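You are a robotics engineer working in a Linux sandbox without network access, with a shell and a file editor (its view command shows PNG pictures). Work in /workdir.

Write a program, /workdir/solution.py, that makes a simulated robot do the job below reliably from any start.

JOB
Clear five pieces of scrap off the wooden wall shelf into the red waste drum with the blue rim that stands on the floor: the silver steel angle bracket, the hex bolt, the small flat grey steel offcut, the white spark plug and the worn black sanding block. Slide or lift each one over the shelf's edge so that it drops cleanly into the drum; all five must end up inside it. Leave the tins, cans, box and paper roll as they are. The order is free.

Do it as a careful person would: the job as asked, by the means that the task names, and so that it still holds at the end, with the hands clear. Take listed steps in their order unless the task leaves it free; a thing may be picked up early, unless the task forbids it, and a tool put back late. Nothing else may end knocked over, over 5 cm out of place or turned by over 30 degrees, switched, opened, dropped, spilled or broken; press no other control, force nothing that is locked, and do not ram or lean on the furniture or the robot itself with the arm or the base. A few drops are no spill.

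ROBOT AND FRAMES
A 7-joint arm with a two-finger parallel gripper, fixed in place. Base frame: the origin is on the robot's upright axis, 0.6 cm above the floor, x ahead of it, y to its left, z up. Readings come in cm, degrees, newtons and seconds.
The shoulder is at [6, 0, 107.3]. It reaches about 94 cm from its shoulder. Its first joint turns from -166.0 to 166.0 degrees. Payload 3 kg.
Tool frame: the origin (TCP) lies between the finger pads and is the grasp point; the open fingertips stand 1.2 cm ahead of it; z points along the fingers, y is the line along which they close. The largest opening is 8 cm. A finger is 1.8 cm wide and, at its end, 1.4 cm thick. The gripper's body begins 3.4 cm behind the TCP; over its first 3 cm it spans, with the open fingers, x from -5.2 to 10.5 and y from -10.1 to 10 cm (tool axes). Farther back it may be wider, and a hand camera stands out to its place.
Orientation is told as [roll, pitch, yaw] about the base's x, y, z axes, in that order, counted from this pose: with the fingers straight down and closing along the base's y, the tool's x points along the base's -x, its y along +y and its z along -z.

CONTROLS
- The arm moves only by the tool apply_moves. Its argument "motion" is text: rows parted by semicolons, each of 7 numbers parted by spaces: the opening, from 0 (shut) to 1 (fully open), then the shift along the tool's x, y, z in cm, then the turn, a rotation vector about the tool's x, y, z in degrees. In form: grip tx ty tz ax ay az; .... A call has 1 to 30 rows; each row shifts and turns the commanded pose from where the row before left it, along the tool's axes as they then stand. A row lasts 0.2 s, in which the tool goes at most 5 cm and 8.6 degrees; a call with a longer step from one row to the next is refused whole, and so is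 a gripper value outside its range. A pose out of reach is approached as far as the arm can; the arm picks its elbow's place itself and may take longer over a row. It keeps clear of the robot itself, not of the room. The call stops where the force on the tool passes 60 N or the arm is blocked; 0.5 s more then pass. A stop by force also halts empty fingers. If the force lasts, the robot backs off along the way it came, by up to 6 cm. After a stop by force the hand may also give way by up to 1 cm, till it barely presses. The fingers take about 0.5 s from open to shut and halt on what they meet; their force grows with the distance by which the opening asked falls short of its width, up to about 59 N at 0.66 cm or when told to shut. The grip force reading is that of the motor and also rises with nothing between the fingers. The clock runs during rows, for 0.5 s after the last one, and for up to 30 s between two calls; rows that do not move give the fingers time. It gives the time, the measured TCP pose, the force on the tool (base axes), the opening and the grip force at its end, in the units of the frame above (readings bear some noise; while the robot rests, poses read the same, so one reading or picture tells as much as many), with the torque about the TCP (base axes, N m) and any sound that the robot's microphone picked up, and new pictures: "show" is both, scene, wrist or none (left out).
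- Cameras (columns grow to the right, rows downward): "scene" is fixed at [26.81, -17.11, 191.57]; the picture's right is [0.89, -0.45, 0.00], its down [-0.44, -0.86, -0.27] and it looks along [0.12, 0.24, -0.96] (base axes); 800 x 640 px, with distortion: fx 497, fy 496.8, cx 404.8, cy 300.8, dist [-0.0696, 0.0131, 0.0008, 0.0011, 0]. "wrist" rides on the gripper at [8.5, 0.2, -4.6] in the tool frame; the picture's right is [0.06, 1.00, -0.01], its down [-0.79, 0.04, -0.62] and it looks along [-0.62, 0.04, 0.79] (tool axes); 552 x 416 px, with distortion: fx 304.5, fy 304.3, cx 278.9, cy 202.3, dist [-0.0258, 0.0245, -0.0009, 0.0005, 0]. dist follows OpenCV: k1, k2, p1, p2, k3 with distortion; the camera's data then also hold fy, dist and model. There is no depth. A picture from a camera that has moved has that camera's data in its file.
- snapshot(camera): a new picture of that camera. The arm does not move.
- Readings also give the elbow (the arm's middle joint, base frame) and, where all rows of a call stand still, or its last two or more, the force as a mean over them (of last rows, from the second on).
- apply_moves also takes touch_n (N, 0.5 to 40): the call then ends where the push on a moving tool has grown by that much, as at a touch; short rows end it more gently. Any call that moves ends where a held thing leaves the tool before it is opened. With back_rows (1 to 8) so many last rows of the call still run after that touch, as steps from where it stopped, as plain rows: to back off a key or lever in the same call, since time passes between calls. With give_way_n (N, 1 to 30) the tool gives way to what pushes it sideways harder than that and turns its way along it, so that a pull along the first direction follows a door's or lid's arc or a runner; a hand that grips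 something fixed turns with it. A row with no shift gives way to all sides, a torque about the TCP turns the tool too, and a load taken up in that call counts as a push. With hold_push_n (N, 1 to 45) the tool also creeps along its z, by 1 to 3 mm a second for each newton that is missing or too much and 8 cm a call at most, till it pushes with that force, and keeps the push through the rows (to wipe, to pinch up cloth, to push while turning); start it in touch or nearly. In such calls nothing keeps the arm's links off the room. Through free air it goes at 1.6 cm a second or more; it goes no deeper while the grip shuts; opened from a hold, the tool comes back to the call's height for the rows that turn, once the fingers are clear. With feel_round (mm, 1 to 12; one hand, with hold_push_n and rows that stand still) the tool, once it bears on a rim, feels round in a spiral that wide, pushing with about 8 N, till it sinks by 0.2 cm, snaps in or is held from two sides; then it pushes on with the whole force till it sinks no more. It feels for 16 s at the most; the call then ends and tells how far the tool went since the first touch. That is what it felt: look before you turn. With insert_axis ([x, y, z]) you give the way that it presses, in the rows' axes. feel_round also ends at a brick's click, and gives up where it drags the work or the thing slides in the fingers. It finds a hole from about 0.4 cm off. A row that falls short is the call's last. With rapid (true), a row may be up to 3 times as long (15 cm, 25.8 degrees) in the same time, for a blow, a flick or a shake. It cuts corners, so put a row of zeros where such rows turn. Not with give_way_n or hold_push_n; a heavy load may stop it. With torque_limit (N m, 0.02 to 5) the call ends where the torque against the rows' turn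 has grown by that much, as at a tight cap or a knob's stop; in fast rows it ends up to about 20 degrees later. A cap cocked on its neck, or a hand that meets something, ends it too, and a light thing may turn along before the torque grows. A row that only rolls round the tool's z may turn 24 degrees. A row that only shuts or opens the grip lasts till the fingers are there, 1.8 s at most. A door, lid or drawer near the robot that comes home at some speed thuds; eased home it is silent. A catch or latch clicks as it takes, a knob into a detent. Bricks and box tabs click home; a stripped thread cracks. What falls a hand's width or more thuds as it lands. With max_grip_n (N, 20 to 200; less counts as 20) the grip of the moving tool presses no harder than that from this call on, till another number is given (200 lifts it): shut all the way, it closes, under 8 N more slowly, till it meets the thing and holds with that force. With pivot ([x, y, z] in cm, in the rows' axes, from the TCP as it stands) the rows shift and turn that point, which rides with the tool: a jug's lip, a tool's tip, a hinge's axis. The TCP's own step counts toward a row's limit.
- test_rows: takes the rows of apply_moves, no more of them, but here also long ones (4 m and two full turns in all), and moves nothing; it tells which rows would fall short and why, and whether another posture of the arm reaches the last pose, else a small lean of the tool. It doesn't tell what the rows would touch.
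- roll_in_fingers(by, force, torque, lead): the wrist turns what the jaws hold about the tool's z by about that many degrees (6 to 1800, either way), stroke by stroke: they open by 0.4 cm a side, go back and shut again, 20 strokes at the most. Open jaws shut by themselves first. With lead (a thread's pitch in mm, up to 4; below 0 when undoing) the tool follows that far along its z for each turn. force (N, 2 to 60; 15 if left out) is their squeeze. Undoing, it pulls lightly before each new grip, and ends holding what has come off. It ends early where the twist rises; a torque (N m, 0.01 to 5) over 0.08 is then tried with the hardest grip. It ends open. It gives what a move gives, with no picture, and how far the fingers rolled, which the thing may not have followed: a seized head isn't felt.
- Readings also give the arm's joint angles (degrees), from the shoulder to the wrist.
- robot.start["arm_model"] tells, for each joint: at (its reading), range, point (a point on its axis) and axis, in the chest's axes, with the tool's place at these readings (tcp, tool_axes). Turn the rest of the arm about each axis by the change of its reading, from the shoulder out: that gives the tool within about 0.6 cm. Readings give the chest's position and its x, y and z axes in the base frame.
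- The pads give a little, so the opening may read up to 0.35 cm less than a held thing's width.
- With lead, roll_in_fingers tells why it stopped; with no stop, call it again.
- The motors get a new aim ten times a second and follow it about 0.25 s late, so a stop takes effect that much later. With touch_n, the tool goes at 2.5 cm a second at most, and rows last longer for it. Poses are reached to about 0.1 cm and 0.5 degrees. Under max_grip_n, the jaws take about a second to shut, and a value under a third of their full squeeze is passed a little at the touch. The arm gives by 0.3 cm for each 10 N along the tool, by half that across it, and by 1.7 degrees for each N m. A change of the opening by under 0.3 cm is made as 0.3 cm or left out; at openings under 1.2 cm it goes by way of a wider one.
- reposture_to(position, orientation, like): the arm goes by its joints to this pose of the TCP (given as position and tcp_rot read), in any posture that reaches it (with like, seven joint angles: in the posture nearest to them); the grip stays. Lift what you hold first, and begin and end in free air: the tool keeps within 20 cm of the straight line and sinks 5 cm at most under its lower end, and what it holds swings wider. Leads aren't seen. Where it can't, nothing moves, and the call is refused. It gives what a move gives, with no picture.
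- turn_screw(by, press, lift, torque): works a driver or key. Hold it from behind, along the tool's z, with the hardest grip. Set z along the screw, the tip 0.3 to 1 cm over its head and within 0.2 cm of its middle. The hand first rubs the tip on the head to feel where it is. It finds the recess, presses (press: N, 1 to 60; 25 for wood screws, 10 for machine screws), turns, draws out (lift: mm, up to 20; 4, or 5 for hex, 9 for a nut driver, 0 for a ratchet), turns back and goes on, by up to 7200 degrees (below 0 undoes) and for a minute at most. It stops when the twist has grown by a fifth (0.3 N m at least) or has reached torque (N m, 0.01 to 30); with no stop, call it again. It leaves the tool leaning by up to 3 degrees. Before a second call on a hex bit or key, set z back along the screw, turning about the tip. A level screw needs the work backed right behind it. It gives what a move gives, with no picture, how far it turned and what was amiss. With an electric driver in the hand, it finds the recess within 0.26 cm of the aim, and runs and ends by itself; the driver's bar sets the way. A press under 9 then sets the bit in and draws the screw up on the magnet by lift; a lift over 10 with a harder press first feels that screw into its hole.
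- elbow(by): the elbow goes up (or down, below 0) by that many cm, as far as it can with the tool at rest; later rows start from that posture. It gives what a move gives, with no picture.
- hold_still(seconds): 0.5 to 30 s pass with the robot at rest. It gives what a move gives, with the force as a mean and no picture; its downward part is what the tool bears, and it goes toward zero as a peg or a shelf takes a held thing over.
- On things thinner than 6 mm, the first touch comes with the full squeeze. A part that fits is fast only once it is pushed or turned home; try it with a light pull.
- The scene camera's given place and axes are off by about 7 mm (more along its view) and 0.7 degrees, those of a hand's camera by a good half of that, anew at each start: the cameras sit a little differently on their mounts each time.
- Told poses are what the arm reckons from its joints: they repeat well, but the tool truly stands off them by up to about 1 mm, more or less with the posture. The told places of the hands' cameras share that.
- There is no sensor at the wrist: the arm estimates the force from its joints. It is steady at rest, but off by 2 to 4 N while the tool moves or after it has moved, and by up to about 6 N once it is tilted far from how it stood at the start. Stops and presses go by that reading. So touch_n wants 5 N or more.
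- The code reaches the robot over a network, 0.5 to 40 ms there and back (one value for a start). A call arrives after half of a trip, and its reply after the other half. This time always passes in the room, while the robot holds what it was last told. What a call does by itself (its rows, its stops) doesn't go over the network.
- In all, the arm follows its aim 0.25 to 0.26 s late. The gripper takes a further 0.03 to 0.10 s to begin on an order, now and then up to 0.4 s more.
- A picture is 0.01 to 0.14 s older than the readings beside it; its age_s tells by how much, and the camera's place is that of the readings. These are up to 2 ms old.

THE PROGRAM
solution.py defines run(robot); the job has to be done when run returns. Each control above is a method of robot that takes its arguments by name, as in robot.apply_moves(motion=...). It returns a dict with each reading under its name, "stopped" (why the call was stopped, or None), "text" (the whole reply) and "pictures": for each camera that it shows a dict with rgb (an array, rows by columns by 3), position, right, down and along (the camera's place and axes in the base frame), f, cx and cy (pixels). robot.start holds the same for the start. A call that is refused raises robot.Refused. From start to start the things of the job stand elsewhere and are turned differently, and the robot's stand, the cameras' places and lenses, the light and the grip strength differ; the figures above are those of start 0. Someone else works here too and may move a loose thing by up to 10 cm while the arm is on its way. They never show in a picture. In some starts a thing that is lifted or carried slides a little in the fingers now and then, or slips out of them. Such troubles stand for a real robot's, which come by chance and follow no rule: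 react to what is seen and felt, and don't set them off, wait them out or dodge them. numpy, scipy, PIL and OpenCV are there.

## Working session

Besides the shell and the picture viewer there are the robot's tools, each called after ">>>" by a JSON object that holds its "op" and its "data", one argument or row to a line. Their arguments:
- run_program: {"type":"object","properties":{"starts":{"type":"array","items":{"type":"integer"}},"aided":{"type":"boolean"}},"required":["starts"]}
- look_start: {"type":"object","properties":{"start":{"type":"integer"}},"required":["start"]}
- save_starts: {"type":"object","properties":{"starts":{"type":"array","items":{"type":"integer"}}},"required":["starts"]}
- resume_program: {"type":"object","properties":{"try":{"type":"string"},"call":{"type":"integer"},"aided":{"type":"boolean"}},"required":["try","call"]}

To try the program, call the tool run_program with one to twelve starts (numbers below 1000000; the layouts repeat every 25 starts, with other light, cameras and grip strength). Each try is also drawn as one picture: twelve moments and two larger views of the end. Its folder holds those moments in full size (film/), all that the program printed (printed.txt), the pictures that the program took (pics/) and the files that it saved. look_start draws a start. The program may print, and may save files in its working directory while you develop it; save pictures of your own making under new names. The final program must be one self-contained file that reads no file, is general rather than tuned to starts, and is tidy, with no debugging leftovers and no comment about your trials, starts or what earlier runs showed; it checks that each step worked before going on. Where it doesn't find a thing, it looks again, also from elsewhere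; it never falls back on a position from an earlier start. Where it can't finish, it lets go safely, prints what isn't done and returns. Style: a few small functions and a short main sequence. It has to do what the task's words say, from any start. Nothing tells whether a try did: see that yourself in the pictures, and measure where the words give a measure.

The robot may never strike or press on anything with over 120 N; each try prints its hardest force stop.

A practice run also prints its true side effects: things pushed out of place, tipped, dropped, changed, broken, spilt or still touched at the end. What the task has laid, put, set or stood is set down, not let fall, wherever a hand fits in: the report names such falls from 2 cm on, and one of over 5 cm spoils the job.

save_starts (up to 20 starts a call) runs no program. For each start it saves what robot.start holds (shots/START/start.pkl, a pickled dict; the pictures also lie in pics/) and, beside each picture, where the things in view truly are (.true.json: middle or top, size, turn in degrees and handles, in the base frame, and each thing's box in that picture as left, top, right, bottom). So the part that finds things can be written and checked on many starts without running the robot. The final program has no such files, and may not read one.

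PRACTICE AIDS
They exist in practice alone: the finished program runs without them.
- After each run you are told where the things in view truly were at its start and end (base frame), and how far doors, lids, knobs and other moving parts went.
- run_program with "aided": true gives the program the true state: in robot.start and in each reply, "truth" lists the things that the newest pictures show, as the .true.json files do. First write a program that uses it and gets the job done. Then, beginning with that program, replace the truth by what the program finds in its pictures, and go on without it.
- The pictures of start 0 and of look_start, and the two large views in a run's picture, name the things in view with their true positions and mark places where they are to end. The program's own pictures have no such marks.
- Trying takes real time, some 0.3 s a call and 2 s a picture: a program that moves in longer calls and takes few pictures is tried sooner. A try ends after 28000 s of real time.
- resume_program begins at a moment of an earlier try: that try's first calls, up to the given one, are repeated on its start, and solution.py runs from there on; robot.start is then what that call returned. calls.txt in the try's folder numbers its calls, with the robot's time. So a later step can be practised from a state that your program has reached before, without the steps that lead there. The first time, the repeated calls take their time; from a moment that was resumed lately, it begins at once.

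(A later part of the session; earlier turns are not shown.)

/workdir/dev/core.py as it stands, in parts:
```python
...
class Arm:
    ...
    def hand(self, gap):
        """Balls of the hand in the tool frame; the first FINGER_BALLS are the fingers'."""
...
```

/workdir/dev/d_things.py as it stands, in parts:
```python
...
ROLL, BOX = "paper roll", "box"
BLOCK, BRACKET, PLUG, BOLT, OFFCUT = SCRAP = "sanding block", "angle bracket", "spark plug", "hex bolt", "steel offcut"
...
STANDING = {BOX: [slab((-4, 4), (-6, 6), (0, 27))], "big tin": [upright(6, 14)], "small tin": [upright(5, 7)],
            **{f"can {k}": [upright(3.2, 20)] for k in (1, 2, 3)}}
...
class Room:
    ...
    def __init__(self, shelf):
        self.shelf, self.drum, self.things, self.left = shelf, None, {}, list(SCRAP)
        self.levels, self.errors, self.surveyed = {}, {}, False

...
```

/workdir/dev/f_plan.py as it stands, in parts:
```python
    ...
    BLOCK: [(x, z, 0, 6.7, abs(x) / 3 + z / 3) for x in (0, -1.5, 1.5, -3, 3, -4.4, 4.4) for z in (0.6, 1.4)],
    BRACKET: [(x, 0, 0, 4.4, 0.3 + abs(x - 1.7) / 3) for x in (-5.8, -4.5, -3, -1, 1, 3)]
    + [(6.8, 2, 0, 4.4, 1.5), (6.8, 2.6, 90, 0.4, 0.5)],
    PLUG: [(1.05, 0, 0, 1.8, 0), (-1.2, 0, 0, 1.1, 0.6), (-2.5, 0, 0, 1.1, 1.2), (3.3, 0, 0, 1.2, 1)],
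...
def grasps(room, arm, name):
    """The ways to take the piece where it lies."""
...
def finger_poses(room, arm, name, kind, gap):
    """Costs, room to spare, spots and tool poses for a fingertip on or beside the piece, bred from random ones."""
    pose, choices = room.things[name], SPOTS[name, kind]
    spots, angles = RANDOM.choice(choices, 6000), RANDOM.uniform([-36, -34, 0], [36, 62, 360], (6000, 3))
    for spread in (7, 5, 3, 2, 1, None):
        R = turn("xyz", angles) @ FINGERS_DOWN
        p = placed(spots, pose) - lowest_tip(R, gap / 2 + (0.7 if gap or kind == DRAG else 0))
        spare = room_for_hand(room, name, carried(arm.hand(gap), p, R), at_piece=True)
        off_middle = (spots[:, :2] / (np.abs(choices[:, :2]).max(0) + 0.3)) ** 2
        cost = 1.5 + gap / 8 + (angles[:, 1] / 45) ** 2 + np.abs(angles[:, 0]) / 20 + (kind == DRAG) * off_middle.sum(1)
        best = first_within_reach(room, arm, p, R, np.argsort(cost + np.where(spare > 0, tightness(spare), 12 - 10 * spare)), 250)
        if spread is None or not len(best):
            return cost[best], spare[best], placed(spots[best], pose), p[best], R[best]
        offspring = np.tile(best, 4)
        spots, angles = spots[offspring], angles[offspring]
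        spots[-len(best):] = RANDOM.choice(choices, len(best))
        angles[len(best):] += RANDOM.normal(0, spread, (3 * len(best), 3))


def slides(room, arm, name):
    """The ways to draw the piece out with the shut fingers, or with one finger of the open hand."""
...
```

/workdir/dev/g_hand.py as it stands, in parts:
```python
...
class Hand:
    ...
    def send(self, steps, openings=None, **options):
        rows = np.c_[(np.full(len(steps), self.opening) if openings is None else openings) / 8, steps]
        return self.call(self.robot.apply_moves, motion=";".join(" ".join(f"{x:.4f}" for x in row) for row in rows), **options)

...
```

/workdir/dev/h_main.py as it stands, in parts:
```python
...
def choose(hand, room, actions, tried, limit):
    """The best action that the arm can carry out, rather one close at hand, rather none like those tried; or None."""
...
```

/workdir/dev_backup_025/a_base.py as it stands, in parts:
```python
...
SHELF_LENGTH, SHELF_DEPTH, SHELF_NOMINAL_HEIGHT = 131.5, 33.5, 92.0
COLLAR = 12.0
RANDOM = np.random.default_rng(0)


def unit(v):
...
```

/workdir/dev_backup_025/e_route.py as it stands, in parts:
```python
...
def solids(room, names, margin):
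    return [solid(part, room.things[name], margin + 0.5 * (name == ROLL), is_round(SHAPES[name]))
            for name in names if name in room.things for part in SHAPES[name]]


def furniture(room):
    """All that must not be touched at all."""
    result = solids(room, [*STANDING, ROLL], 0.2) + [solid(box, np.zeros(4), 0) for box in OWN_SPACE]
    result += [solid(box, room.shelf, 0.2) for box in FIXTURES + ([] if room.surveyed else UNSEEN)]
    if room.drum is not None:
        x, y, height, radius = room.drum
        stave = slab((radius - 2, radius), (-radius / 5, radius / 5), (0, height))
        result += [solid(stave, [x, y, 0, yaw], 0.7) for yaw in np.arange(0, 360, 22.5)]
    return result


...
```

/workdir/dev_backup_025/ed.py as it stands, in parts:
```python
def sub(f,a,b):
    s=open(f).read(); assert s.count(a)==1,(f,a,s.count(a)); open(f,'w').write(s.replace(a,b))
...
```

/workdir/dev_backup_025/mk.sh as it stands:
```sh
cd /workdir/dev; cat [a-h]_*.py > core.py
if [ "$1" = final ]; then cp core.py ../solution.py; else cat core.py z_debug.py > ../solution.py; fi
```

```bash
cd /workdir/dev; cat g_hand.py h_main.py
```

```text
# ---------------------------------------------------------------- moving and looking

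# Where the hand's camera stands, what it looks at, and what is up for it, in the shelf's frame.
INWARD = (0, 1, 0)
MIDDLE_STATIONS = [((55, -18, 30), (75, 15, 0), UP), ((85, -12, 40), (62, 14, 0), UP)]
OUTER_STATIONS = [((45, -12, 38), (28, 14, 0), INWARD), ((16, -14, 32), (36, 15, 0), UP),
                  ((90, -18, 28), (108, 14, 0), UP), ((118, -12, 34), (102, 14, 0), INWARD),
                  ((95, -30, 35), (105, -20, -35), INWARD)]
SPARE_STATIONS = [((u, 6, 42), (u, 22, 0), INWARD) for u in (105, 80, 55, 30)] + [((70, -30, 25), (95, -20, -35), UP)]


class Hand:
    """The robot as the rest of the program uses it."""

    def __init__(self, robot):
        self.robot, self.arm, self.reading = robot, Arm(robot.start), robot.start
        self.opening, self.thuds = 8.0, 0

    @property
    def position(self):
        return np.array(self.reading["position"], float)

    @property
    def gap(self):
        return self.reading["finger_gap"]

    @property
    def posture(self):
        p, R = pose_of(self.reading)
        return self.arm.solve(p[None], R[None], self.reading["joint angles"])[0][0]

    def call(self, control, **arguments):
        """Whether the call ran to its end."""
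        try:
            self.reading = control(**arguments)
        except self.robot.Refused:
            return False
        self.thuds += "thud" in str(self.reading.get("heard"))
        return not self.reading["stopped"]

    def send(self, steps, openings=None, **options):
        rows = np.c_[(np.full(len(steps), self.opening) if openings is None else openings) / 8, steps]
        return self.call(self.robot.apply_moves, motion=";".join(" ".join(f"{x:.4f}" for x in row) for row in rows), **options)

    def move(self, point, axes=None, step=1.0, **options):
        """Go straight to the point by step cm a row, turning the tool to the axes; False if it doesn't get there."""
        p, R = pose_of(self.reading)
        twist = Rotation.from_matrix(R.T @ (R if axes is None else axes)).as_rotvec(degrees=True)
        count = int(min(max(np.linalg.norm(point - p) / step, np.linalg.norm(twist) / 4), 29)) + 1
        shifts = Rotation.from_rotvec(-np.outer(range(count), twist) / count, degrees=True).apply((point - p) @ R)
        return self.send(np.c_[shifts, np.tile(twist, (count, 1))] / count, **options) and np.linalg.norm(self.position - point) < 1

    def travel(self, postures):
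        """Go through the postures by the joints; False if the arm is stopped or what it holds is gone."""
        if postures is None:
            return False
        laden = self.holds()
        for q, p, R in zip(postures, *self.arm.tool(np.array(postures))):
            angles = Rotation.from_matrix(R @ FINGERS_DOWN).as_euler("xyz", degrees=True)
            arrived = self.call(self.robot.reposture_to, position=p.tolist(), orientation=angles.tolist(), like=q.tolist())
            if not arrived or laden != self.holds():
                return False
        return True

    def press(self, force):
        for _ in range(4):
            if self.reading["contact_force"][2] < force:
                self.move(self.position - UP * 0.2)

    def grip(self, opening):
        self.opening = opening
        self.send(np.zeros((3, 6)))

    def shut(self, width):
        """Close in small steps, so that a thing of this width has time to turn square to the pads."""
        openings, self.opening = np.r_[np.arange(self.opening - 0.35, max(width - 0.9, 0), -0.35), 0, 0], 0
        self.send(np.zeros((len(openings), 6)), openings)

    def holds(self):
        return self.opening == 0 and self.gap > 0.15

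    def views(self):
        balls = self.arm.balls(self.posture[None], self.arm.hand(self.gap))[0]
        return [View(camera, picture, balls) for camera, picture in self.reading["pictures"].items()]

    def look(self, show="both"):
        self.send(np.zeros((2, 6)), show=show)
        return self.views()


def view_from(hand, room, station, show):
    """Pictures from a station, drawn in towards the robot as far as need be; none if the arm can't get there."""
    eye, target, upward = station
    eyes = placed(np.linspace(eye, (70, -15, 42), 20), room.shelf)
    along = unit(placed(target, room.shelf) - eyes)
    right = unit(np.cross(turn("z", room.shelf[3]) @ upward, along))
    R = np.stack([right, np.cross(along, right), along], -1) @ hand.arm.lens_axes
    q, there = hand.arm.postures(eyes - R @ hand.arm.lens, R)
    router = Router(room, hand.arm, [hand.gap])
    there &= router.spare(q) > 1.5
    return hand.look(show) if there.any() and hand.travel(router.way(hand.posture, q[there.argmax()])) else []


def tour(hand, room, stations, shows=("wrist", "both")):
    return [view for station, show in zip(stations, itertools.cycle(shows)) for view in view_from(hand, room, station, show)]


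def locate_shelf(hand):
    """The shelf's rough pose in the scene camera, with the arm drawn aside if it hides too much; None if it doesn't show."""
    views = [view for view in hand.views() if view.camera == "scene"]
    for swing, enough in ((0, 0.5), (35, 0.5), (-70, 0.35)):
        if swing:
            hand.move(turn("z", bearing(hand.position) + swing) @ [36, 0, 126], step=3, touch_n=15)
            views += hand.look("scene")
        score, shelf = rough_shelf(views)
        if score > enough:
            return shelf
    return None


def survey(hand):
    """Look the room over from well above the shelf; None if the shelf or the drum isn't found."""
    room = Room(locate_shelf(hand))
    if room.shelf is None:
        return None
    hand.move(hand.position + UP * max(0, room.shelf[2] + 31 - hand.position[2]), step=2, show="both")
    views = hand.views() + tour(hand, room, MIDDLE_STATIONS)
    room.shelf = rough_shelf(views)[1]
    for stations in (OUTER_STATIONS, SPARE_STATIONS):
        views += tour(hand, room, stations)
        room.learn(views)
        if room.drum is not None and not room.missing and {ROLL, *STANDING} <= set(room.things):
            break
    room.surveyed = True
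    return None if room.drum is None else room


def seek(hand, room):
    """Look for the missing pieces from ever more stations, the nearest first."""
    here, views = local(hand.position, room.shelf), []
    stations = sorted(MIDDLE_STATIONS + OUTER_STATIONS[:-1] + SPARE_STATIONS[:-1], key=lambda station: abs(station[1][0] - here[0]))
    while room.missing and stations:
        views += tour(hand, room, [stations.pop(0), stations.pop(0)], ["wrist"])
        if views:
            room.recover(views)


# ---------------------------------------------------------------- the job

def apart(actions, p, R):
    """How far the tool has to go and turn from the pose to each of the actions, in cm."""
    turns = Rotation.from_matrix(R.T @ np.array([action.R for action in actions])).magnitude()
    return np.linalg.norm([action.p for action in actions] - p, axis=1) + 12 * turns


def choose(hand, room, actions, tried, limit):
    """The best action that the arm can carry out, rather one close at hand, rather none like those tried; or None."""
    if not actions:
        return None
    cost = np.array([action.cost for action in actions])
    for weight, old in tried:
        alike = np.array([(action.name, action.kind) == (old.name, old.kind) for action in actions])
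        cost += weight * alike * (1 + 2 * np.exp(-apart(actions, old.p, old.R) / 6))
    p, R = pose_of(hand.reading)
    away = apart(actions, p + HOVER * R[:, 2], R)
    order = np.argsort(cost + np.minimum(away / 8, 1.5) + away / 200)
    poses = np.array([action.p for action in actions]), np.array([action.R for action in actions])
    order = first_within_reach(room, hand.arm, *poses, order[cost[order] < limit], 300)
    return next(filter(None, (approach(room, hand.arm, actions[k]) for k in order)), None)


def next_action(hand, room, tried):
    """An easy grasp if there is one; else the best of the harder grasps and of the slides that make them easier."""
    takes = [action for name in room.pieces for action in grasps(room, hand.arm, name)]
    return (choose(hand, room, takes, tried, 3.5)
            or choose(hand, room, takes + [action for name in room.pieces for action in slides(room, hand.arm, name)], tried, 30))


def is_ready(hand, action):
    p, R = pose_of(hand.reading)
    return apart([action], p + action.p - action.hover, R)[0] < 4.5


def get_ready(hand, room, action):
    """Bring the hand over the piece and look at it from there."""
    arrived = hand.travel(Router(room, hand.arm, [hand.gap, action.gap]).way(hand.posture, action.posture))
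    if arrived:
        hand.grip(action.gap)
    room.refresh(hand.look(), action.name if arrived else None)
    return arrived


def come_down(hand, room, action):
    """Bring the fingers to the action's place, by touch if they are to bear there; False if they meet something sooner."""
    bears = action.kind == DRAG or action.p[2] + lowest_tip(action.R[None])[0, 2] < room.shelf[2] + 0.3
    hand.opening = action.gap
    if not all(hand.move(point, action.R, 0.5, touch_n=10) for point in (action.hover, action.above, action.p + UP * 0.5 * bears)):
        return False
    if bears:
        hand.move(action.p - UP * 0.6, action.R, 0.1, touch_n=6)
    return True


def back_out(hand, action):
    hand.grip(action.gap)
    if hand.position[2] < action.above[2]:
        hand.move(action.above)
    hand.move(action.hover)


def slide(hand, room, action):
    """Draw the piece out to where it is easier to take; True if it came along."""
    before = room.things[action.name]
    if come_down(hand, room, action):
        if action.kind == DRAG:
            hand.press(9)
        hand.move(hand.position + action.shift, step=0.5, touch_n=20)
        hand.move(hand.position + UP * 0.8)
        gone = (hand.position - action.p) * [1, 1, 0]
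        room.things[action.name] = before + np.r_[gone, 0]
        end = action._replace(p=action.p + gone, above=action.above + gone, hover=action.above + gone, shift=np.zeros(3))
        back_out(hand, approach(room, hand.arm, end) or end)
    else:
        back_out(hand, action)
    room.refresh(hand.look(), action.name)
    return np.linalg.norm((room.things.get(action.name, before) - before)[:2]) > np.linalg.norm(action.shift) / 3


def pick_up(hand, room, action):
    """Whether the piece is in the fingers and off the shelf."""
    if not come_down(hand, room, action):
        return False
    hand.shut(action.width)
    return action.width / 2 < hand.gap < action.gap - 0.3 and hand.move(action.above) and hand.holds()


def carry(hand, room, action, plan):
    """Bring the held piece into the drum and let go there; it is set back on the shelf if no way gets it there."""
    lifted = hand.posture
    for _ in range(3):
        if plan and hand.travel(plan[0]) and room.drum_stays(hand.look()):
            gate = hand.position
            hand.move(plan[1], touch_n=12)
            hand.grip(8)
            hand.move(gate, step=3)
        if not hand.holds():
            hand.grip(action.gap)
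            return
        plan = plan_carry(room, hand.arm, action, hand.posture)
    if any(hand.travel(Router(room, hand.arm, [action.width], action).way(hand.posture, lifted)) for _ in range(3)):
        hand.move(action.p, touch_n=6)
        back_out(hand, action)


def discard(hand, room, action):
    """Take the piece and drop it into the drum; True if it was heard to land there, else it counts as missing."""
    plan = plan_carry(room, hand.arm, action, hand.arm.solve(action.above[None], action.R[None], hand.posture)[0][0])
    if plan is None:
        return False
    thuds = hand.thuds
    if pick_up(hand, room, action):
        carry(hand, room, action, plan)
    else:
        back_out(hand, action)
    del room.things[action.name]
    landed = hand.thuds > thuds and not hand.holds() and over_drum(room, hand.position)
    if landed:
        room.left.remove(piece_of(action.name))
    return landed


def clear_shelf(hand, room):
    tried, given_up = [], room.missing
    for _ in range(70):
        if room.missing != given_up:
            seek(hand, room)
            given_up = room.missing
        action = next_action(hand, room, tried)
        if action is None or hand.holds():
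            return
        step = get_ready if not is_ready(hand, action) else discard if action.kind == TAKE else slide
        tried.append((0.1 if step(hand, room, action) else 1.2, action))


def rest(hand, room):
    """Leave the hand in free air, high over the drum."""
    u, v, w = local(room.drum[:3] * [1, 1, 0], room.shelf)
    view_from(hand, room, ((u, min(v, -14), 25), (u, v, w), INWARD), "none")


def run(robot):
    hand = Hand(robot)
    room = survey(hand)
    if room is None:
        print("Not done: the shelf or the drum was not found, so nothing was touched.")
        return
    clear_shelf(hand, room)
    rest(hand, room)
    if room.left:
        print("Not done: not known to be in the drum:", ", ".join(room.left))
```

```bash
cd /workdir/dev; cat ed.py z_debug.py t13.py rp.py t12.py; ls /workdir/runs | tail -30
```

```text
def sub(f,a,b):
    s=open(f).read(); assert s.count(a)==1,(f,a,s.count(a)); open(f,'w').write(s.replace(a,b))
def tail(f,a,b):
    s=open(f).read(); assert s.count(a)==1,(f,a); open(f,'w').write(s[:s.index(a)]+b)
def between(f,a,z,b):
    s=open(f).read(); assert s.count(a)==1,(f,a); i=s.index(a); j=s.index(z,i+1); open(f,'w').write(s[:i]+b+s[j:])


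# ---- development only
import pickle, time, traceback
np.set_printoptions(suppress=True, precision=2, linewidth=200)
_print=print; _out=open('debug.txt','w')
def print(*a):
    _print(*a,file=_out,flush=True)
    if not str(a[0]).startswith((' c','STEP','WAY','ROOM','REFRESH')): _print(*a)
_NM={'steel bracket':BRACKET,'hex bolt':BOLT,'steel offcut':OFFCUT,'spark plug':PLUG,'sanding block':BLOCK}
_D={'log':[],'n':0,'room':None,'truth':{},'rooms':[]}
class _Spy:
    def __init__(s,robot): s.r=robot; s.start=robot.start; s.Refused=robot.Refused; _D['log'].append(robot.start)
    def __getattr__(s,k):
        def f(**kw):
            try: r=getattr(s.r,k)(**kw)
            except s.Refused as e: print('REFUSED',k,e); raise
            for l in r['text'].split('\n'):
                if 'leant' in l or 'left the tool' in l or 'blocked' in l or 'short' in l: print('! c%d'%(_D['n']+1),l[:90])
            _D['n']+=1; r['call']=(k,kw); _D['log'].append(r)
            for t in r.get('truth') or []: _D['truth'][_NM.get(t['name'],t['name'])]=t
            if 'position' in r:
                p=np.array(r['position']); p=p if _D['room'] is None else local(p,_D['room'].shelf)
                print(' c%d t%.1f rows%d'%(_D['n'],r['t'],kw.get('motion','').count(';')+1),{a:b for a,b in kw.items() if a not in('motion','like','position','orientation')} or ('' if k=='apply_moves' else k),p,'F',r['contact_force'],'gap',r['finger_gap'],r['gripper_force'],(r['stopped'] or '').split('; the commanded')[0].replace('the force on the tool changed by as much as was asked','TOUCH'),[ (a,r[a]) for a in r if 'sound' in a or 'heard' in a] or '')
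            return r
        return f
def _draw(v,room):
    im=v.rgb[:,:,::-1].copy()
    for parts,pose in [(SHAPES[n],p) for n,p in room.things.items()]+[(SHELF,room.shelf)]+([([upright(room.drum[3],0)],[*room.drum[:3],0])] if room.drum is not None else []):
        for part in parts:
            P=placed(part,pose)
            if ((P-v.origin)@v.axes[2]).min()>1: cv2.polylines(im,[cv2.convexHull((v.pixels(P)*16).astype(np.int32))],True,(0,255,0),1,cv2.LINE_AA,4)
    return im
def _wrap(owner,name,after):
    f=getattr(owner,name) if not isinstance(owner,dict) else owner[name]
    def g(*a,**k):
        t=time.process_time(); r=f(*a,**k); after(r,time.process_time()-t,*a); return r
    if isinstance(owner,dict): owner[name]=g
    else: setattr(owner,name,g)
def _room(r,t,room,views,*a):
    _D['room']=room; print('ROOM t%.0f'%t,room.shelf,'drum',None if room.drum is None else (local(room.drum[:3],room.shelf),round(room.drum[3],1)),{n:tuple(local(p[:3],room.shelf)[:2].round(1).tolist()) for n,p in room.things.items()}); _D['was']=dict(room.things)
    _D['rooms'].append((_D['n'],pickle.dumps(room.__dict__)))
def _refresh(r,t,room,views,*a):
    o=[]
    for n in set(room.things)|set(_D['was']):
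        p,w=room.things.get(n),_D['was'].get(n)
        if p is None: o.append(n+' gone')
        elif w is None or np.abs(p-w).max()>1e-6:
            T=_D['truth'].get(n.split(',')[0])
            o.append('%s d=%s agree %.2f'%(n,'new' if w is None else (p-w)[[0,1,3]],room.agreement(views,n,p))+(' err %s'%(p[:2]-T['centre'][:2]) if T else ''))
    print('REFRESH t%.1f'%t,o); _D['was']=dict(room.things); _D['rooms'].append((_D['n'],pickle.dumps(room.__dict__)))
    for v in views:
        if v.camera=='wrist': cv2.imwrite('fit_%03d.jpg'%_D['n'],_draw(v,room))
def _step(r,t,hand,room,*a):
    if r is None: print('STEP none t%.1f'%t); return
    a=r; z=np.array([0,0,0,room.shelf[3]])
    print('STEP t%.1f'%t,a.kind,a.name,'cost %.1f'%a.cost,'at',local(a.p,room.things[a.name]).round(1),'z',local(a.R[:,2],z)[:2],'cam %.0f'%bearing(local(a.R[:,0],z)),'gap %.1f'%a.gap,'spare %.1f'%room_for_hand(room,a.name,carried(hand.arm.hand(a.gap),a.p[None],a.R[None]))[0],'' if a.kind==TAKE else 'SHIFT %s'%local(a.shift,z)[:2])
def _way(r,t,ro,start,end):
    if r is None: print('WAY none t%.1f'%t); return
    W=[start,*r]; q=np.vstack([np.linspace(a,b,30) for a,b in zip(W,W[1:])]); p,R=ro.arm.tool(q); o=''
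    if ro.load is not None: P=p+R@ro.load; d=np.linalg.norm(np.diff(P,axis=0),axis=1); o='hazard %.0f of %.0f cm'%(d@hazard(ro.room,P[1:]),d.sum())
    print('WAY t%.1f'%t,[tuple(x) for x in local(ro.arm.tool(np.array(W))[0],ro.room.shelf).round().astype(int).tolist()],'spare %.1f'%ro.spare(q).min(),o)
_wrap(Router,'way',_way)
_wrap(Room,'learn',_room); _wrap(Room,'refresh',_refresh); _wrap(globals(),'next_action',_step)
def _drum(r,t,views,shelf,known=None):
    if known is not None:
        print('REFRESH drum',None if r is None else (r-known)[:2])
        if r is not None and np.linalg.norm(r-known)>2.5: print('! drum moved',(r-known)[:2])
        for v in views:
            if v.camera=='wrist': cv2.imwrite('fit_%03d.jpg'%_D['n'],_draw(v,_D['room']))
_wrap(globals(),'find_drum',_drum)
def _seek(r,t,hand,room): print('! seek ended c%d'%_D['n'],{n:tuple(local(room.things[n][:3],room.shelf)[:2].round(1).tolist()) for n in room.pieces},'missing',room.missing); _D['was']=dict(room.things); _D['rooms'].append((_D['n'],pickle.dumps(room.__dict__)))
_wrap(globals(),'seek',_seek)
for _k in ('get_ready','discard','slide'): _wrap(globals(),_k,lambda r,t,h,room,a,_k=_k: r or print('! failed c%d'%_D['n'],_k,a.kind,a.name))
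_run=run
def run(robot):
    try: _run(_Spy(robot))
    except Exception: print(traceback.format_exc())
    for r in _D['log']:
        for c in (r.get('pictures') or {}).values(): c['rgb']=cv2.imencode('.png',c['rgb'])[1]
    pickle.dump((_D['log'],_D['rooms']),open('log2.pkl','wb'))
import sys,pickle,time
from core import *
import core
np.set_printoptions(suppress=True, precision=2, linewidth=200)
def hz(ro,W):
    q=np.vstack([np.linspace(a,b,30) for a,b in zip(W,W[1:])]); p,R=ro.arm.tool(q); P=p+R@ro.load; d=np.linalg.norm(np.diff(P,axis=0),axis=1)
    u,v,w=local(P[1:],ro.room.shelf).T; fl=(v<0)&(np.linalg.norm(P[1:,:2]-ro.room.drum[:2],axis=1)>ro.room.drum[3]-2)
    return 'hz %.0f floor %.0f of %.0f spare %.1f'%(d@hazard(ro.room,P[1:]),d@fl,d.sum(),clearance(ro.arm.balls(q,ro.balls),furniture(ro.room)).min())
for S in sys.argv[1:] if __name__=="__main__" else []:
    hand,room,T=pickle.load(open(f'rooms/{S}.pkl','rb')); room.surveyed=True
    print('== start',S,'drum',local(room.drum[:3],room.shelf),room.drum[3].round(1))
    for name in room.pieces:
        g=grasps(room,hand.arm,name)
        a=choose(hand,room,g,[],30)
        s='%-14s at %s n=%d '%(name,local(room.things[name][:3],room.shelf)[:2],len(g))
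        if a:
            s+='take %.1f'%a.cost; t3=time.process_time()
            q=hand.arm.solve(a.above[None],a.R[None],a.posture)[0][0]
            pl=plan_carry(room,hand.arm,a,q); t4=time.process_time()
            s+=' carry %s z %s t=%.1f %s'%(pl and len(pl[0]),pl and round(pl[1][2]-room.drum[2]),t4-t3,pl and hz(Router(room,hand.arm,[a.width],a),[q,*pl[0]]))
        if not a or a.cost>3.5:
            t=time.process_time(); sl=slides(room,hand.arm,name); f=choose(hand,room,sl,[],30)
            s+=' | slides %d %s'%(len(sl), f and '%s %.1f %d'%(f.kind,f.cost,f.gap))
        print(s,flush=True)
from core import *
import pickle,time
np.set_printoptions(suppress=True,precision=2,linewidth=200)
class Fake:
    def __init__(s,st): s.start=st
def replay(d,n):
    """hand and room as they were after call n"""
    log,rooms=pickle.load(open(f'/workdir/runs/{d}/log2.pkl','rb'))
    for r in log:
        for c in (r.get('pictures') or {}).values(): c['rgb']=cv2.imdecode(c['rgb'],1)
    hand=Hand(Fake(log[0])); hand.reading=log[n]
    room=Room.__new__(Room); R=[r for k,r in rooms if k<=n]
    if R: room.__dict__.update(pickle.loads(R[-1]))
    return hand,room,log
# offline survey test on all logged surveys -> rooms/S.pkl
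from rp import *
import glob,sys,os
from t5 import compare,draw
def surveys():
    for f in sorted(glob.glob('../runs/00[45]*/log.pkl')):
        if 'start33' not in f: yield f.split('/')[2],f
    seen=set()
    for f in sorted(glob.glob('../runs/*/log2.pkl'))[::-1]:
        d=f.split('/')[2]
        if d[4:] not in seen: seen.add(d[4:]); yield d,f
def get(d,f):
    if f.endswith('log.pkl'):
        log=pickle.load(open(f,'rb')); hand=Hand(Fake(log[0]))
    else: hand,_,log=replay(d,0)
    views=[]; T={t['name']:t for t in log[0].get('truth') or []}
    for k,r in enumerate([r for r in log[1:] if r.get('pictures')][:7]):
        hand.reading=r; views+=[v for v in hand.views() if v.camera=='wrist' or not f.endswith('log.pkl') or k in(0,5)]
        T.update({t['name']:t for t in r.get('truth') or []})
    return hand,views,T
if __name__=='__main__':
  os.makedirs('rooms',exist_ok=True)
  for d,f in surveys():
    if sys.argv[1] in 'AB':
        K=locals().get('K',0)+1
        if K%2!='AB'.index(sys.argv[1]): continue
    elif not any(d==a or d.endswith('start'+a) for a in sys.argv[1:]): continue
    hand,views,T=get(d,f)
    if not T: continue
    room=Room(None); t=time.time(); room.learn(views)
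    print(d,'t%.0f'%(time.time()-t),compare(room,T),'| agree',' '.join('%s %.2f'%(n[-4:],a) for n,p in room.things.items() if (a:=room.agreement(views,n,p))<.65),flush=True)
    hand.robot=None; hand.reading={k:v for k,v in hand.reading.items() if k!='pictures'}
    pickle.dump((hand,room,T),open(f'rooms/{d[9:]}.pkl','wb'))
024_start12
024_start13
024_start14
024_start6
024_start9
025_start11
025_start13
025_start15
025_start16
025_start17
025_start2
025_start4
025_start7
026_start15
026_start16
026_start17
026_start18
026_start19
026_start2
026_start20
026_start21
026_start22
026_start23
026_start24
027_start25
027_start28
027_start31
027_start34
027_start38
027_start43
```

```bash
cd /workdir/dev; cp -r /workdir/dev /workdir/dev_backup_027 2>/dev/null; python - <<'E'
from ed import *
sub('f_plan.py','''    BRACKET: [(x, 0, 0, 4.4, 0.3 + abs(x - 1.7) / 3) for x in (-5.8, -4.5, -3, -1, 1, 3)]
    + [(6.8, 2, 0, 4.4, 1.5), (6.8, 2.6, 90, 0.4, 0.5)],''','''    BRACKET: [(x, 0, 0, 4.4, 1.5 + abs(x - 1.7) / 1.5) for x in (-5.8, -4.5, -3, -1, 1, 3)]
    + [(6.8, 2, 0, 4.4, 1.5), (6.8, 2.6, 90, 0.4, 0)],''')
sub('g_hand.py','''        openings, self.opening = np.r_[np.arange(self.opening - 0.35, max(width - 0.9, 0), -0.35), 0, 0], 0
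        self.send(np.zeros((len(openings), 6)), openings)
''','''        self.opening = 0
        for _ in range(3):
            openings = np.r_[np.arange(self.gap - 0.35, max(width - 0.9, 0), -0.35), 0, 0]
            if self.send(np.zeros((len(openings), 6)), openings):
                return
''')
sub('e_route.py','result = solids(room, [*STANDING, ROLL], 0.2) +','result = solids(room, [*STANDING, ROLL], room.margin) +')
sub('d_things.py','self.levels, self.errors, self.surveyed = {}, {}, False','self.levels, self.errors, self.surveyed, self.margin = {}, {}, False, MARGINS[0]')
sub('a_base.py','COLLAR = 12.0\n','''COLLAR = 12.0
# Distance that the hand's ample envelope keeps from the standing things: the first one with which a piece can be reached.
MARGINS = 0.2, -0.2, -0.6
''')
sub('h_main.py','''    takes = [action for name in room.pieces for action in grasps(room, hand.arm, name)]
    return (choose(hand, room, takes, tried, 3.5)
            or choose(hand, room, takes + [action for name in room.pieces for action in slides(room, hand.arm, name)], tried, 30))
''','''    for room.margin in MARGINS:
        takes = [action for name in room.pieces for action in grasps(room, hand.arm, name)]
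        action = choose(hand, room, takes, tried, 3.5) or choose(
            hand, room, takes + [action for name in room.pieces for action in slides(room, hand.arm, name)], tried, 30)
        if action:
            return action
    return None
''')
E
sh mk.sh; grep -n "STEP\|ROOM\|!" ../runs/027_start38/debug.txt | cut -c1-400; sed -n '/c119 /,/c126 /p' ../runs/027_start31/debug.txt | cut -c1-260; cat t31.py
```

```text
32:ROOM t48 [  0.94  85.27  92.7  -48.37] drum (array([103.99, -39.19, -29.78]), np.float64(17.7)) {'box': (85.4, 17.9), 'big tin': (67.9, 15.0), 'can 1': (99.1, 19.4), 'small tin': (20.7, 18.0), 'can 2': (52.4, 21.6), 'can 3': (80.4, 27.9), 'paper roll': (120.7, 25.2), 'sanding block': (40.6, 8.3), 'angle bracket': (122.9, 10.8), 'spark plug': (77.2, 3.9), 'hex bolt': (98.5, 6.2), 'steel offcut':
33:STEP t0.2 take sanding block cost 0.2 at [0.  0.  1.8] z [0. 0.] cam -99 gap 8.0 spare 6.0 
40:STEP t0.2 take sanding block cost 0.2 at [0.  0.  1.8] z [0. 0.] cam -99 gap 8.0 spare 6.0 
59:STEP t0.1 take spark plug cost 0.7 at [1.1 0.  1.4] z [0.03 0.36] cam -95 gap 3.6 spare 2.5 
66:STEP t0.1 take spark plug cost 0.7 at [ 1.1 -0.   1.4] z [0.03 0.36] cam -95 gap 3.6 spare 2.5 
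83:STEP t0.1 take hex bolt cost 1.8 at [-0.5 -0.   1.2] z [0. 0.] cam -150 gap 3.7 spare 2.1 
90:STEP t0.1 take hex bolt cost 2.0 at [-0.5  0.   1.3] z [0.11 0.06] cam -153 gap 3.7 spare 1.9 
107:STEP t4.3 drag angle bracket cost 3.4 at [-1.6 -0.4  1.8] z [0.12 0.23] cam -114 gap 0.0 spare 4.6 SHIFT [-3.86 -4.6 ]
114:STEP t4.6 drag angle bracket cost 3.4 at [-1.6 -0.4  1.8] z [0.13 0.25] cam -112 gap 0.0 spare 4.9 SHIFT [-3.86 -4.6 ]
130:STEP t0.1 take angle bracket cost 0.7 at [ 1.  -0.   1.3] z [-0.08  0.1 ] cam -51 gap 6.2 spare 4.0 
137:STEP t0.1 take angle bracket cost 0.7 at [1.  0.  1.3] z [-0.08  0.1 ] cam -51 gap 6.2 spare 3.9 
155:STEP t2.2 drag steel offcut cost 15.4 at [ 2.6 -5.   2.4] z [-0.51  0.61] cam 116 gap 8.0 spare 0.1 SHIFT [  0. -15.]
162:STEP none t2.3
 c119 t280.8 rows6 {'touch_n': 10} [38.34 24.3   5.43] F [1.8, 0.0, -0.7] gap 7.99 0.1  
 c120 t282.5 rows6 {'touch_n': 10} [38.29 24.58  2.75] F [1.2, -0.9, -0.3] gap 7.99 0.0  
! c121 stopped in row 3: the held thing left the tool; the commanded pose is now the measured one
 c121 t283.7 rows8  [38.29 24.59  2.78] F [2.2, -1.3, -0.3] gap 7.03 11.5 stopped in row 3: the held thing left the tool 
 c122 t285.4 rows3  [38.3  24.33  5.4 ] F [1.5, -0.1, -1.6] gap 6.07 55.8  
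 c123 t286.3 rows1 reposture_to [34.38 21.27 13.92] F [2.6, 0.5, -2.3] gap 6.07 55.2  
 c124 t287.5 rows1 reposture_to [32.93 14.13 17.01] F [1.8, 0.6, -3.0] gap 6.07 55.1  
 c125 t288.9 rows1 reposture_to [44.88  9.23 16.75] F [2.3, -0.3, -1.4] gap 6.07 55.4  
 c126 t290.8 rows1 reposture_to [65.02 12.83 21.03] F [2.5, -0.5, -2.2] gap 6.07 55.1  
from t12 import *
d=sys.argv[1]; hand,views,T=get(d,f'../runs/{d}/log2.pkl'); _,room,log=replay(d,30); room.prepare(views); I=[]
for v,e in room.evidence(views,ROLL):
    c=cover([(v,e)],SHAPES[ROLL],room.things[ROLL]); print(v.camera,round(c))
    if v.camera=='wrist' and c>500:
        a=draw(v,room); b=cv2.cvtColor((e*127+128).astype(np.uint8),cv2.COLOR_GRAY2BGR)
        cv2.polylines(b,[cv2.convexHull((v.corners(placed(SHAPES[ROLL][0],room.things[ROLL]))*16).astype(np.int32))],True,(0,255,0),1,cv2.LINE_AA,4); I.append(np.vstack([a,b]))
cv2.imwrite('../pics/sheet.png',cv2.resize(np.hstack(I),None,fx=.7,fy=.7,interpolation=cv2.INTER_AREA))
```

```bash
cd /workdir/dev; python - <<'E'
from ed import *
sub('h_main.py','''            return action
    return None
''','''            return action
    room.margin = MARGINS[0]
    return None
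''')
sub('f_plan.py','RANDOM.uniform([-36, -34, 0], [36, 62, 360], (6000, 3))','RANDOM.uniform([-42, -34, 0], [42, 62, 360], (6000, 3))')
E
sh mk.sh; python -c "import core"
```

```text
(no output)
```

>>> {"op": "run_program", "data": {
  "starts": [38,63,88,28,53,40,41,42],
  "aided": true
}}

```text
start 38: the program ran to its end; ended at 355 s after 142 calls; force stops 0; side effects: none; picture: runs/028_start38/film.png
truly, at the start (base frame, cm): steel bracket middle [90.9, 0.7, 95.2], turned 84.0 degrees; waste drum middle [40.9, -18.8, 31.1], turned -68.0 degrees; hex bolt middle [71.1, 15.8, 93.6], turned -38.0 degrees; steel offcut middle [89.5, 19.4, 92.9], turned -110.0 degrees; spark plug middle [55.2, 30.2, 93.5], turned -48.0 degrees; sanding block middle [34.2, 60.7, 94.4], turned -147.0 degrees; seam sealer tin middle [57.3, 44.5, 99.7], turned -63.0 degrees; zinc spray can middle [51.9, 60.6, 102.7], turned -71.0 degrees; combination spanner middle [61.0, 63.4, 128.7], turned 42.0 degrees; combination spanner middle [57.3, 67.5, 129.2], turned -137.0 degrees
truly, at the end (base frame, cm): steel bracket middle [32.8, -10.4, 4.1], turned 46.0 degrees; waste drum middle [40.9, -18.8, 31.1], turned -68.0 degrees; hex bolt middle [35.1, -15.5, 2.5], turned 13.0 degrees; steel offcut middle [42.9, -20.1, 5.1], turned 114.0 degrees; spark plug middle [41.4, -7.9, 2.4], turned -138.0 degrees; sanding block middle [42.0, -23.2, 3.3], turned 123.0 degrees

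start 63: the program ran to its end; ended at 417 s after 179 calls; force stops 0; side effects: none; picture: runs/028_start63/film.png
truly, at the start (base frame, cm): steel bracket middle [90.9, 0.7, 95.2], turned 84.0 degrees; waste drum middle [40.9, -18.8, 31.1], turned -68.0 degrees; hex bolt middle [71.1, 15.8, 93.6], turned -38.0 degrees; steel offcut middle [89.5, 19.4, 92.9], turned -110.0 degrees; spark plug middle [55.2, 30.2, 93.5], turned -49.0 degrees; sanding block middle [34.2, 60.7, 94.4], turned -147.0 degrees
truly, at the end (base frame, cm): steel bracket middle [35.3, -24.2, 3.8], turned -1.0 degrees; waste drum middle [40.9, -18.8, 31.1], turned -68.0 degrees; hex bolt middle [52.7, -21.2, 2.5], turned 59.0 degrees; spark plug middle [41.9, -8.3, 2.4], turned -130.0 degrees; sanding block middle [41.6, -15.3, 3.3], turned 7.0 degrees
! failed c136 slide drag steel offcut

start 88: the program ran to its end; ended at 412 s after 188 calls; force stops 0; side effects: none; picture: runs/028_start88/film.png
truly, at the start (base frame, cm): steel bracket middle [90.9, 0.7, 95.2], turned 84.0 degrees; waste drum middle [40.9, -18.8, 31.1], turned -68.0 degrees; hex bolt middle [71.1, 15.8, 93.6], turned -38.0 degrees; steel offcut middle [89.5, 19.4, 92.9], turned -110.0 degrees; spark plug middle [55.2, 30.2, 93.5], turned -50.0 degrees; sanding block middle [34.2, 60.7, 94.4], turned -147.0 degrees; abrasive discs box middle [71.1, 33.4, 106.2], turned -107.0 degrees; seam sealer tin middle [57.3, 44.5, 99.7], turned -63.0 degrees; primer can middle [81.4, 24.3, 102.7], turned 8.0 degrees; cavity wax can middle [74.9, 46.0, 102.7], turned -13.0 degrees
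truly, at the end (base frame, cm): steel bracket middle [29.1, -20.4, 4.1], turned 103.0 degrees; waste drum middle [40.9, -18.8, 31.1], turned -68.0 degrees; hex bolt middle [32.8, -17.5, 2.5], turned -126.0 degrees; steel offcut middle [38.8, -18.8, 5.1], turned -129.0 degrees; spark plug middle [38.9, -9.0, 2.4], turned -166.0 degrees; sanding block middle [43.0, -18.6, 3.3], turned 16.0 degrees
! c94 stopped in row 4: the held thing left the tool; the commanded pose is now the measured one
! failed c97 discard take hex bolt
! seek ended c102 {'steel offcut': (107.9, 22.3), 'hex bolt': (97.9, 6.9)} missing []
! failed c145 slide drag steel offcut

start 28: the program ran to its end; ended at 377 s after 155 calls; force stops 0; side effects: none; picture: runs/028_start28/film.png
truly, at the start (base frame, cm): steel bracket middle [73.5, -40.7, 94.6], turned -7.0 degrees; waste drum middle [26.4, -43.5, 29.0], turned -60.0 degrees; hex bolt middle [61.8, -29.0, 92.9], turned -79.0 degrees; steel offcut middle [73.1, -33.6, 92.2], turned -41.0 degrees; spark plug middle [67.3, -8.5, 92.9], turned -87.0 degrees; sanding block middle [80.6, 31.5, 93.8], turned -169.0 degrees
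truly, at the end (base frame, cm): steel bracket middle [28.1, -39.7, 3.4], turned -39.0 degrees; waste drum middle [26.4, -43.5, 29.0], turned -60.0 degrees; steel offcut middle [18.1, -39.8, 1.0], turned -106.0 degrees; spark plug middle [18.6, -34.5, 1.7], turned -148.0 degrees; sanding block middle [26.5, -36.6, 4.0], turned 10.0 degrees

start 53: the program ran to its end; ended at 394 s after 157 calls; force stops 0; side effects: none; picture: runs/028_start53/film.png
truly, at the start (base frame, cm): steel bracket middle [73.5, -40.7, 94.6], turned -7.0 degrees; waste drum middle [26.5, -43.5, 29.0], turned -59.0 degrees; hex bolt middle [61.8, -28.9, 92.9], turned -79.0 degrees; steel offcut middle [73.1, -33.6, 92.2], turned -41.0 degrees; spark plug middle [67.3, -8.4, 92.9], turned -87.0 degrees; sanding block middle [80.6, 31.5, 93.8], turned -169.0 degrees
truly, at the end (base frame, cm): steel bracket middle [22.6, -42.1, 3.4], turned -17.0 degrees; waste drum middle [26.5, -43.5, 29.0], turned -59.0 degrees; hex bolt middle [25.6, -31.2, 1.7], turned 31.0 degrees; steel offcut middle [32.1, -51.0, 1.0], turned 95.0 degrees; spark plug middle [15.3, -47.9, 1.7], turned 86.0 degrees; sanding block middle [18.0, -36.1, 3.0], turned 53.0 degrees

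start 40: the program ran to its end; ended at 335 s after 140 calls; force stops 0; side effects: none; picture: runs/028_start40/film.png
truly, at the start (base frame, cm): steel bracket middle [94.0, 6.0, 94.9], turned -174.0 degrees; waste drum middle [42.4, -24.0, 27.3], turned -145.0 degrees; hex bolt middle [77.4, 3.0, 93.3], turned -35.0 degrees; steel offcut middle [73.6, 12.8, 92.6], turned 104.0 degrees; spark plug middle [58.8, 14.7, 93.2], turned -42.0 degrees; sanding block middle [37.6, 43.6, 94.1], turned -140.0 degrees; seam sealer tin middle [52.6, 30.9, 99.4], turned 11.0 degrees; zinc spray can middle [57.4, 42.6, 102.4], turned -88.0 degrees; abrasive discs box middle [77.2, 23.9, 105.9], turned -79.0 degrees; combination spanner middle [60.7, 48.5, 128.4], turned 49.0 degrees; cavity wax can middle [71.7, 35.1, 102.4], turned 4.0 degrees; combination spanner middle [56.6, 52.2, 128.9], turned -130.0 degrees; combination spanner middle [52.5, 55.8, 129.4], turned -133.0 degrees
truly, at the end (base frame, cm): steel bracket middle [32.6, -23.6, 3.7], turned 74.0 degrees; waste drum middle [42.4, -24.0, 27.3], turned -145.0 degrees; hex bolt middle [51.2, -16.4, 2.0], turned -168.0 degrees; steel offcut middle [41.9, -22.2, 4.7], turned -10.0 degrees; spark plug middle [40.3, -25.3, 5.4], turned -124.0 degrees; sanding block middle [43.3, -24.9, 2.9], turned 135.0 degrees
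! c33 stopped in row 4: the held thing left the tool; the commanded pose is now the measured one
! failed c36 discard take hex bolt
! seek ended c40 {'sanding block': (42.3, 11.2), 'angle bracket': (109.4, 21.0), 'spark plug': (77.4, 3.8), 'steel offcut': (89.6, 12.3), 'hex bolt': (98.1, 7.6)} missing []

start 41: the program ran to its end; ended at 314 s after 125 calls; force stops 0; side effects: none; picture: runs/028_start41/film.png
truly, at the start (base frame, cm): steel bracket middle [82.2, 10.8, 95.3], turned 96.0 degrees; waste drum middle [44.5, 10.4, 32.0], turned 45.0 degrees; hex bolt middle [66.6, 23.9, 93.7], turned -55.0 degrees; steel offcut middle [62.9, 20.7, 93.0], turned 100.0 degrees; spark plug middle [56.2, 41.5, 93.6], turned -46.0 degrees; sanding block middle [30.1, 70.7, 94.5], turned 150.0 degrees; seam sealer tin middle [51.4, 53.9, 99.8], turned -96.0 degrees; zinc spray can middle [48.1, 68.9, 102.8], turned -72.0 degrees; combination spanner middle [50.7, 73.1, 129.3], turned -134.0 degrees; combination spanner middle [46.9, 77.0, 129.8], turned -137.0 degrees; combination spanner middle [54.5, 69.1, 128.8], turned 45.0 degrees; combination spanner middle [43.1, 81.0, 130.3], turned 135.0 degrees
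truly, at the end (base frame, cm): steel bracket middle [37.9, 6.0, 6.4], turned 97.0 degrees; waste drum middle [44.5, 10.4, 32.0], turned 45.0 degrees; hex bolt middle [50.2, -3.4, 2.5], turned -84.0 degrees; steel offcut middle [43.5, 10.6, 5.2], turned 94.0 degrees; spark plug middle [54.7, 18.7, 2.5], turned -145.0 degrees; sanding block middle [44.2, 11.3, 3.4], turned -21.0 degrees; abrasive discs box middle [73.0, 43.6, 106.3], turned -45.0 degrees; primer can middle [81.1, 36.8, 102.8], turned -80.0 degrees; seam sealer tin middle [51.4, 53.9, 99.8], turned -96.0 degrees; cavity wax can middle [65.9, 52.4, 102.8], turned -5.0 degrees

start 42: the program ran to its end; ended at 315 s after 125 calls; force stops 0; side effects: none; picture: runs/028_start42/film.png
truly, at the start (base frame, cm): steel bracket middle [56.7, -61.9, 94.9], turned 108.0 degrees; waste drum middle [32.5, -45.1, 28.2], turned 107.0 degrees; hex bolt middle [56.6, -38.4, 93.3], turned -80.0 degrees; steel offcut middle [49.7, -50.2, 92.6], turned -103.0 degrees; spark plug middle [63.5, -18.3, 93.2], turned -96.0 degrees; sanding block middle [76.9, 17.4, 94.1], turned 98.0 degrees; seam sealer tin middle [64.4, -8.9, 99.4], turned -91.0 degrees; combination spanner middle [83.7, 0.6, 128.4], turned -6.0 degrees; zinc spray can middle [71.7, 3.0, 102.4], turned -62.0 degrees; combination spanner middle [84.4, 6.0, 128.9], turned 175.0 degrees; combination spanner middle [85.0, 11.5, 129.4], turned 172.0 degrees; cavity wax can middle [76.4, -16.1, 102.4], turned -145.0 degrees; abrasive discs box middle [69.7, -27.9, 105.9], turned -78.0 degrees; combination spanner middle [85.6, 17.0, 129.9], turned 85.0 degrees; drive belt middle [82.9, 3.5, 151.3], turned -97.0 degrees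; masking tape roll middle [81.0, -13.0, 152.8], turned -97.0 degrees
truly, at the end (base frame, cm): steel bracket middle [34.1, -42.6, 3.7], turned -97.0 degrees; waste drum middle [32.5, -45.1, 28.2], turned 107.0 degrees; hex bolt middle [43.7, -44.7, 2.1], turned -129.0 degrees; steel offcut middle [36.2, -52.4, 1.4], turned 173.0 degrees; spark plug middle [35.4, -34.3, 2.0], turned 86.0 degrees; sanding block middle [28.7, -46.3, 3.3], turned 33.0 degrees; primer can middle [71.5, -38.9, 102.4], turned -108.0 degrees; abrasive discs box middle [69.7, -27.9, 105.9], turned -78.0 degrees; masking paper roll middle [71.3, -64.4, 128.4], turned -73.0 degrees
```

```bash
cd /workdir/runs; for d in 028_*; do echo $d $(grep -c thud $d/debug.txt); done; grep -B14 -A10 "^! c94" 028_start88/debug.txt | cut -c1-240; echo; grep -B12 -A8 "^! c33" 028_start40/debug.txt | cut -c1-240
```

```text
028_start28 5
028_start38 5
028_start40 5
028_start41 5
028_start42 5
028_start53 5
028_start63 5
028_start88 5
REFRESH t0.1 ['hex bolt d=[ 0.1   0.04 -2.05] agree 0.84 err [ 0.04 -0.01]', 'angle bracket gone']
STEP t0.0 take hex bolt cost 1.9 at [-0.5  0.   1.3] z [0.11 0.06] cam -151 gap 3.7 spare 2.0 
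WAY t0.1 [(98, 1, 7), (98, 4, 7)] spare 3.6 
 c86 t203.2 rows1 reposture_to [98.04  3.7   6.78] F [-0.4, -2.3, -1.4] gap 3.01 0.0  
 c87 t204.5 rows3  [98.04  3.7   6.77] F [-0.6, -2.4, -1.4] gap 3.72 0.0  
 c88 t205.4 rows2 {'show': 'both'} [98.04  3.7   6.78] F [-0.6, -2.3, -1.5] gap 3.72 0.1  
REFRESH t0.2 ['hex bolt d=[ 0.12 -0.17  1.79] agree 0.83 err [ 0.17 -0.18]']
STEP t0.0 take hex bolt cost 1.8 at [-0.5  0.   1.3] z [0.11 0.06] cam -150 gap 3.7 spare 2.2 
WAY t0.7 [(98, 6, 4), (99, 6, 6), (110, -29, -4), (110, -37, -14)] spare 1.4 hazard 32 of 54 cm
 c89 t207.6 rows1 {'touch_n': 10} [98.21  3.59  6.75] F [-1.3, 0.5, -0.9] gap 3.72 0.2  
 c90 t209.7 rows8 {'touch_n': 10} [98.17  6.22  4.35] F [-3.4, -0.3, 0.4] gap 3.72 0.1  
 c91 t211.4 rows6 {'touch_n': 10} [98.21  6.14  1.84] F [0.0, 0.7, -0.6] gap 3.72 0.1  
 c92 t214.2 rows12 {'touch_n': 6} [98.25  6.12  1.26] F [-1.1, 2.1, 0.7] gap 3.7 0.0 stopped in row 11: TOUCH 
 c93 t217.1 rows11  [98.26  6.1   1.26] F [-0.9, 1.9, 0.6] gap 1.12 36.0  
! c94 stopped in row 4: the held thing left the tool; the commanded pose is now the measured one
 c94 t218.3 rows4  [98.2   6.21  4.26] F [-0.2, 0.0, -2.7] gap 0.0 36.7 stopped in row 4: the held thing left the tool 
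 c95 t219.7 rows3  [98.2   6.21  4.25] F [-0.3, 0.0, -2.7] gap 3.7 0.1  
 c96 t220.4 rows1  [98.2   6.21  4.25] F [-0.4, 0.0, -2.7] gap 3.7 0.2  
 c97 t222.4 rows4  [98.25  3.73  6.93] F [0.3, 0.4, -0.1] gap 3.7 0.0  
! failed c97 discard take hex bolt
WAY t0.2 [(98, 4, 7), (101, 2, 9), (109, -4, 30)] spare 4.2 
 c98 t223.7 rows1 reposture_to [101.18   1.86   9.44] F [-1.4, 2.3, -0.3] gap 3.7 0.1  
 c99 t225.8 rows1 reposture_to [108.87  -4.01  30.23] F [-0.9, 0.8, -2.4] gap 3.7 0.1  
 c100 t226.7 rows2 {'show': 'wrist'} [108.84  -3.99  30.22] F [-0.7, 0.9, -2.2] gap 3.7 0.1  
WAY t0.1 [(109, -4, 30), (94, 6, 36)] spare 3.4 

WAY t0.2 [(96, -25, 26), (98, 5, 7)] spare 3.5 
 c25 t68.8 rows1 reposture_to [97.93  5.07  6.74] F [0.1, 1.3, -0.8] gap 7.99 0.0  
 c26 t70.3 rows3  [97.95  5.07  6.71] F [0.2, 1.2, -0.9] gap 2.97 0.0  
 c27 t71.2 rows2 {'show': 'both'} [97.96  5.06  6.71] F [0.1, 1.2, -0.9] gap 2.97 0.0  
REFRESH t0.2 ['hex bolt d=[ 0.23  0.07 -2.97] agree 0.76 err [0.17 0.15]']
STEP t0.2 take hex bolt cost 0.6 at [-0.5  0.   1.2] z [0. 0.] cam -178 gap 3.0 spare 1.9 
WAY t0.9 [(98, 8, 4), (96, -24, 2), (101, -35, -21)] spare 0.8 hazard 25 of 59 cm
 c28 t74.3 rows2 {'touch_n': 10} [98.34  5.31  6.74] F [0.0, 0.8, -0.8] gap 2.97 0.0  
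 c29 t76.2 rows7 {'touch_n': 10} [98.42  7.65  4.26] F [-1.0, -0.7, 0.2] gap 2.97 0.1  
 c30 t78.0 rows6 {'touch_n': 10} [98.64  7.76  1.71] F [-1.2, -0.1, -0.7] gap 2.97 0.1  
 c31 t80.5 rows12 {'touch_n': 6} [98.64  7.76  1.16] F [-0.2, 0.5, 0.9] gap 2.97 0.1 stopped in row 10: TOUCH 
 c32 t82.9 rows9  [98.64  7.76  1.18] F [-0.2, 0.3, 0.2] gap 0.96 62.1  
! c33 stopped in row 4: the held thing left the tool; the commanded pose is now the measured one
 c33 t84.6 rows4  [98.38  7.73  4.28] F [-1.4, 0.6, -2.5] gap 0.0 50.2 stopped in row 4: the held thing left the tool 
 c34 t85.9 rows3  [98.39  7.73  4.27] F [-1.4, 0.7, -2.4] gap 3.0 0.2  
 c35 t86.7 rows1  [98.39  7.73  4.27] F [-1.4, 0.6, -2.4] gap 3.0 0.0  
 c36 t88.0 rows4  [98.36  5.32  6.76] F [-0.4, 0.5, 0.6] gap 3.0 0.0  
! failed c36 discard take hex bolt
WAY t0.2 [(98, 5, 7), (105, -4, 31)] spare 4.3 
 c37 t91.3 rows1 reposture_to [104.52  -3.61  31.28] F [-0.1, 0.1, -0.4] gap 3.0 0.2  
 c38 t92.2 rows2 {'show': 'wrist'} [104.51  -3.6   31.29] F [-0.3, 0.1, -0.1] gap 3.0 0.0  
```

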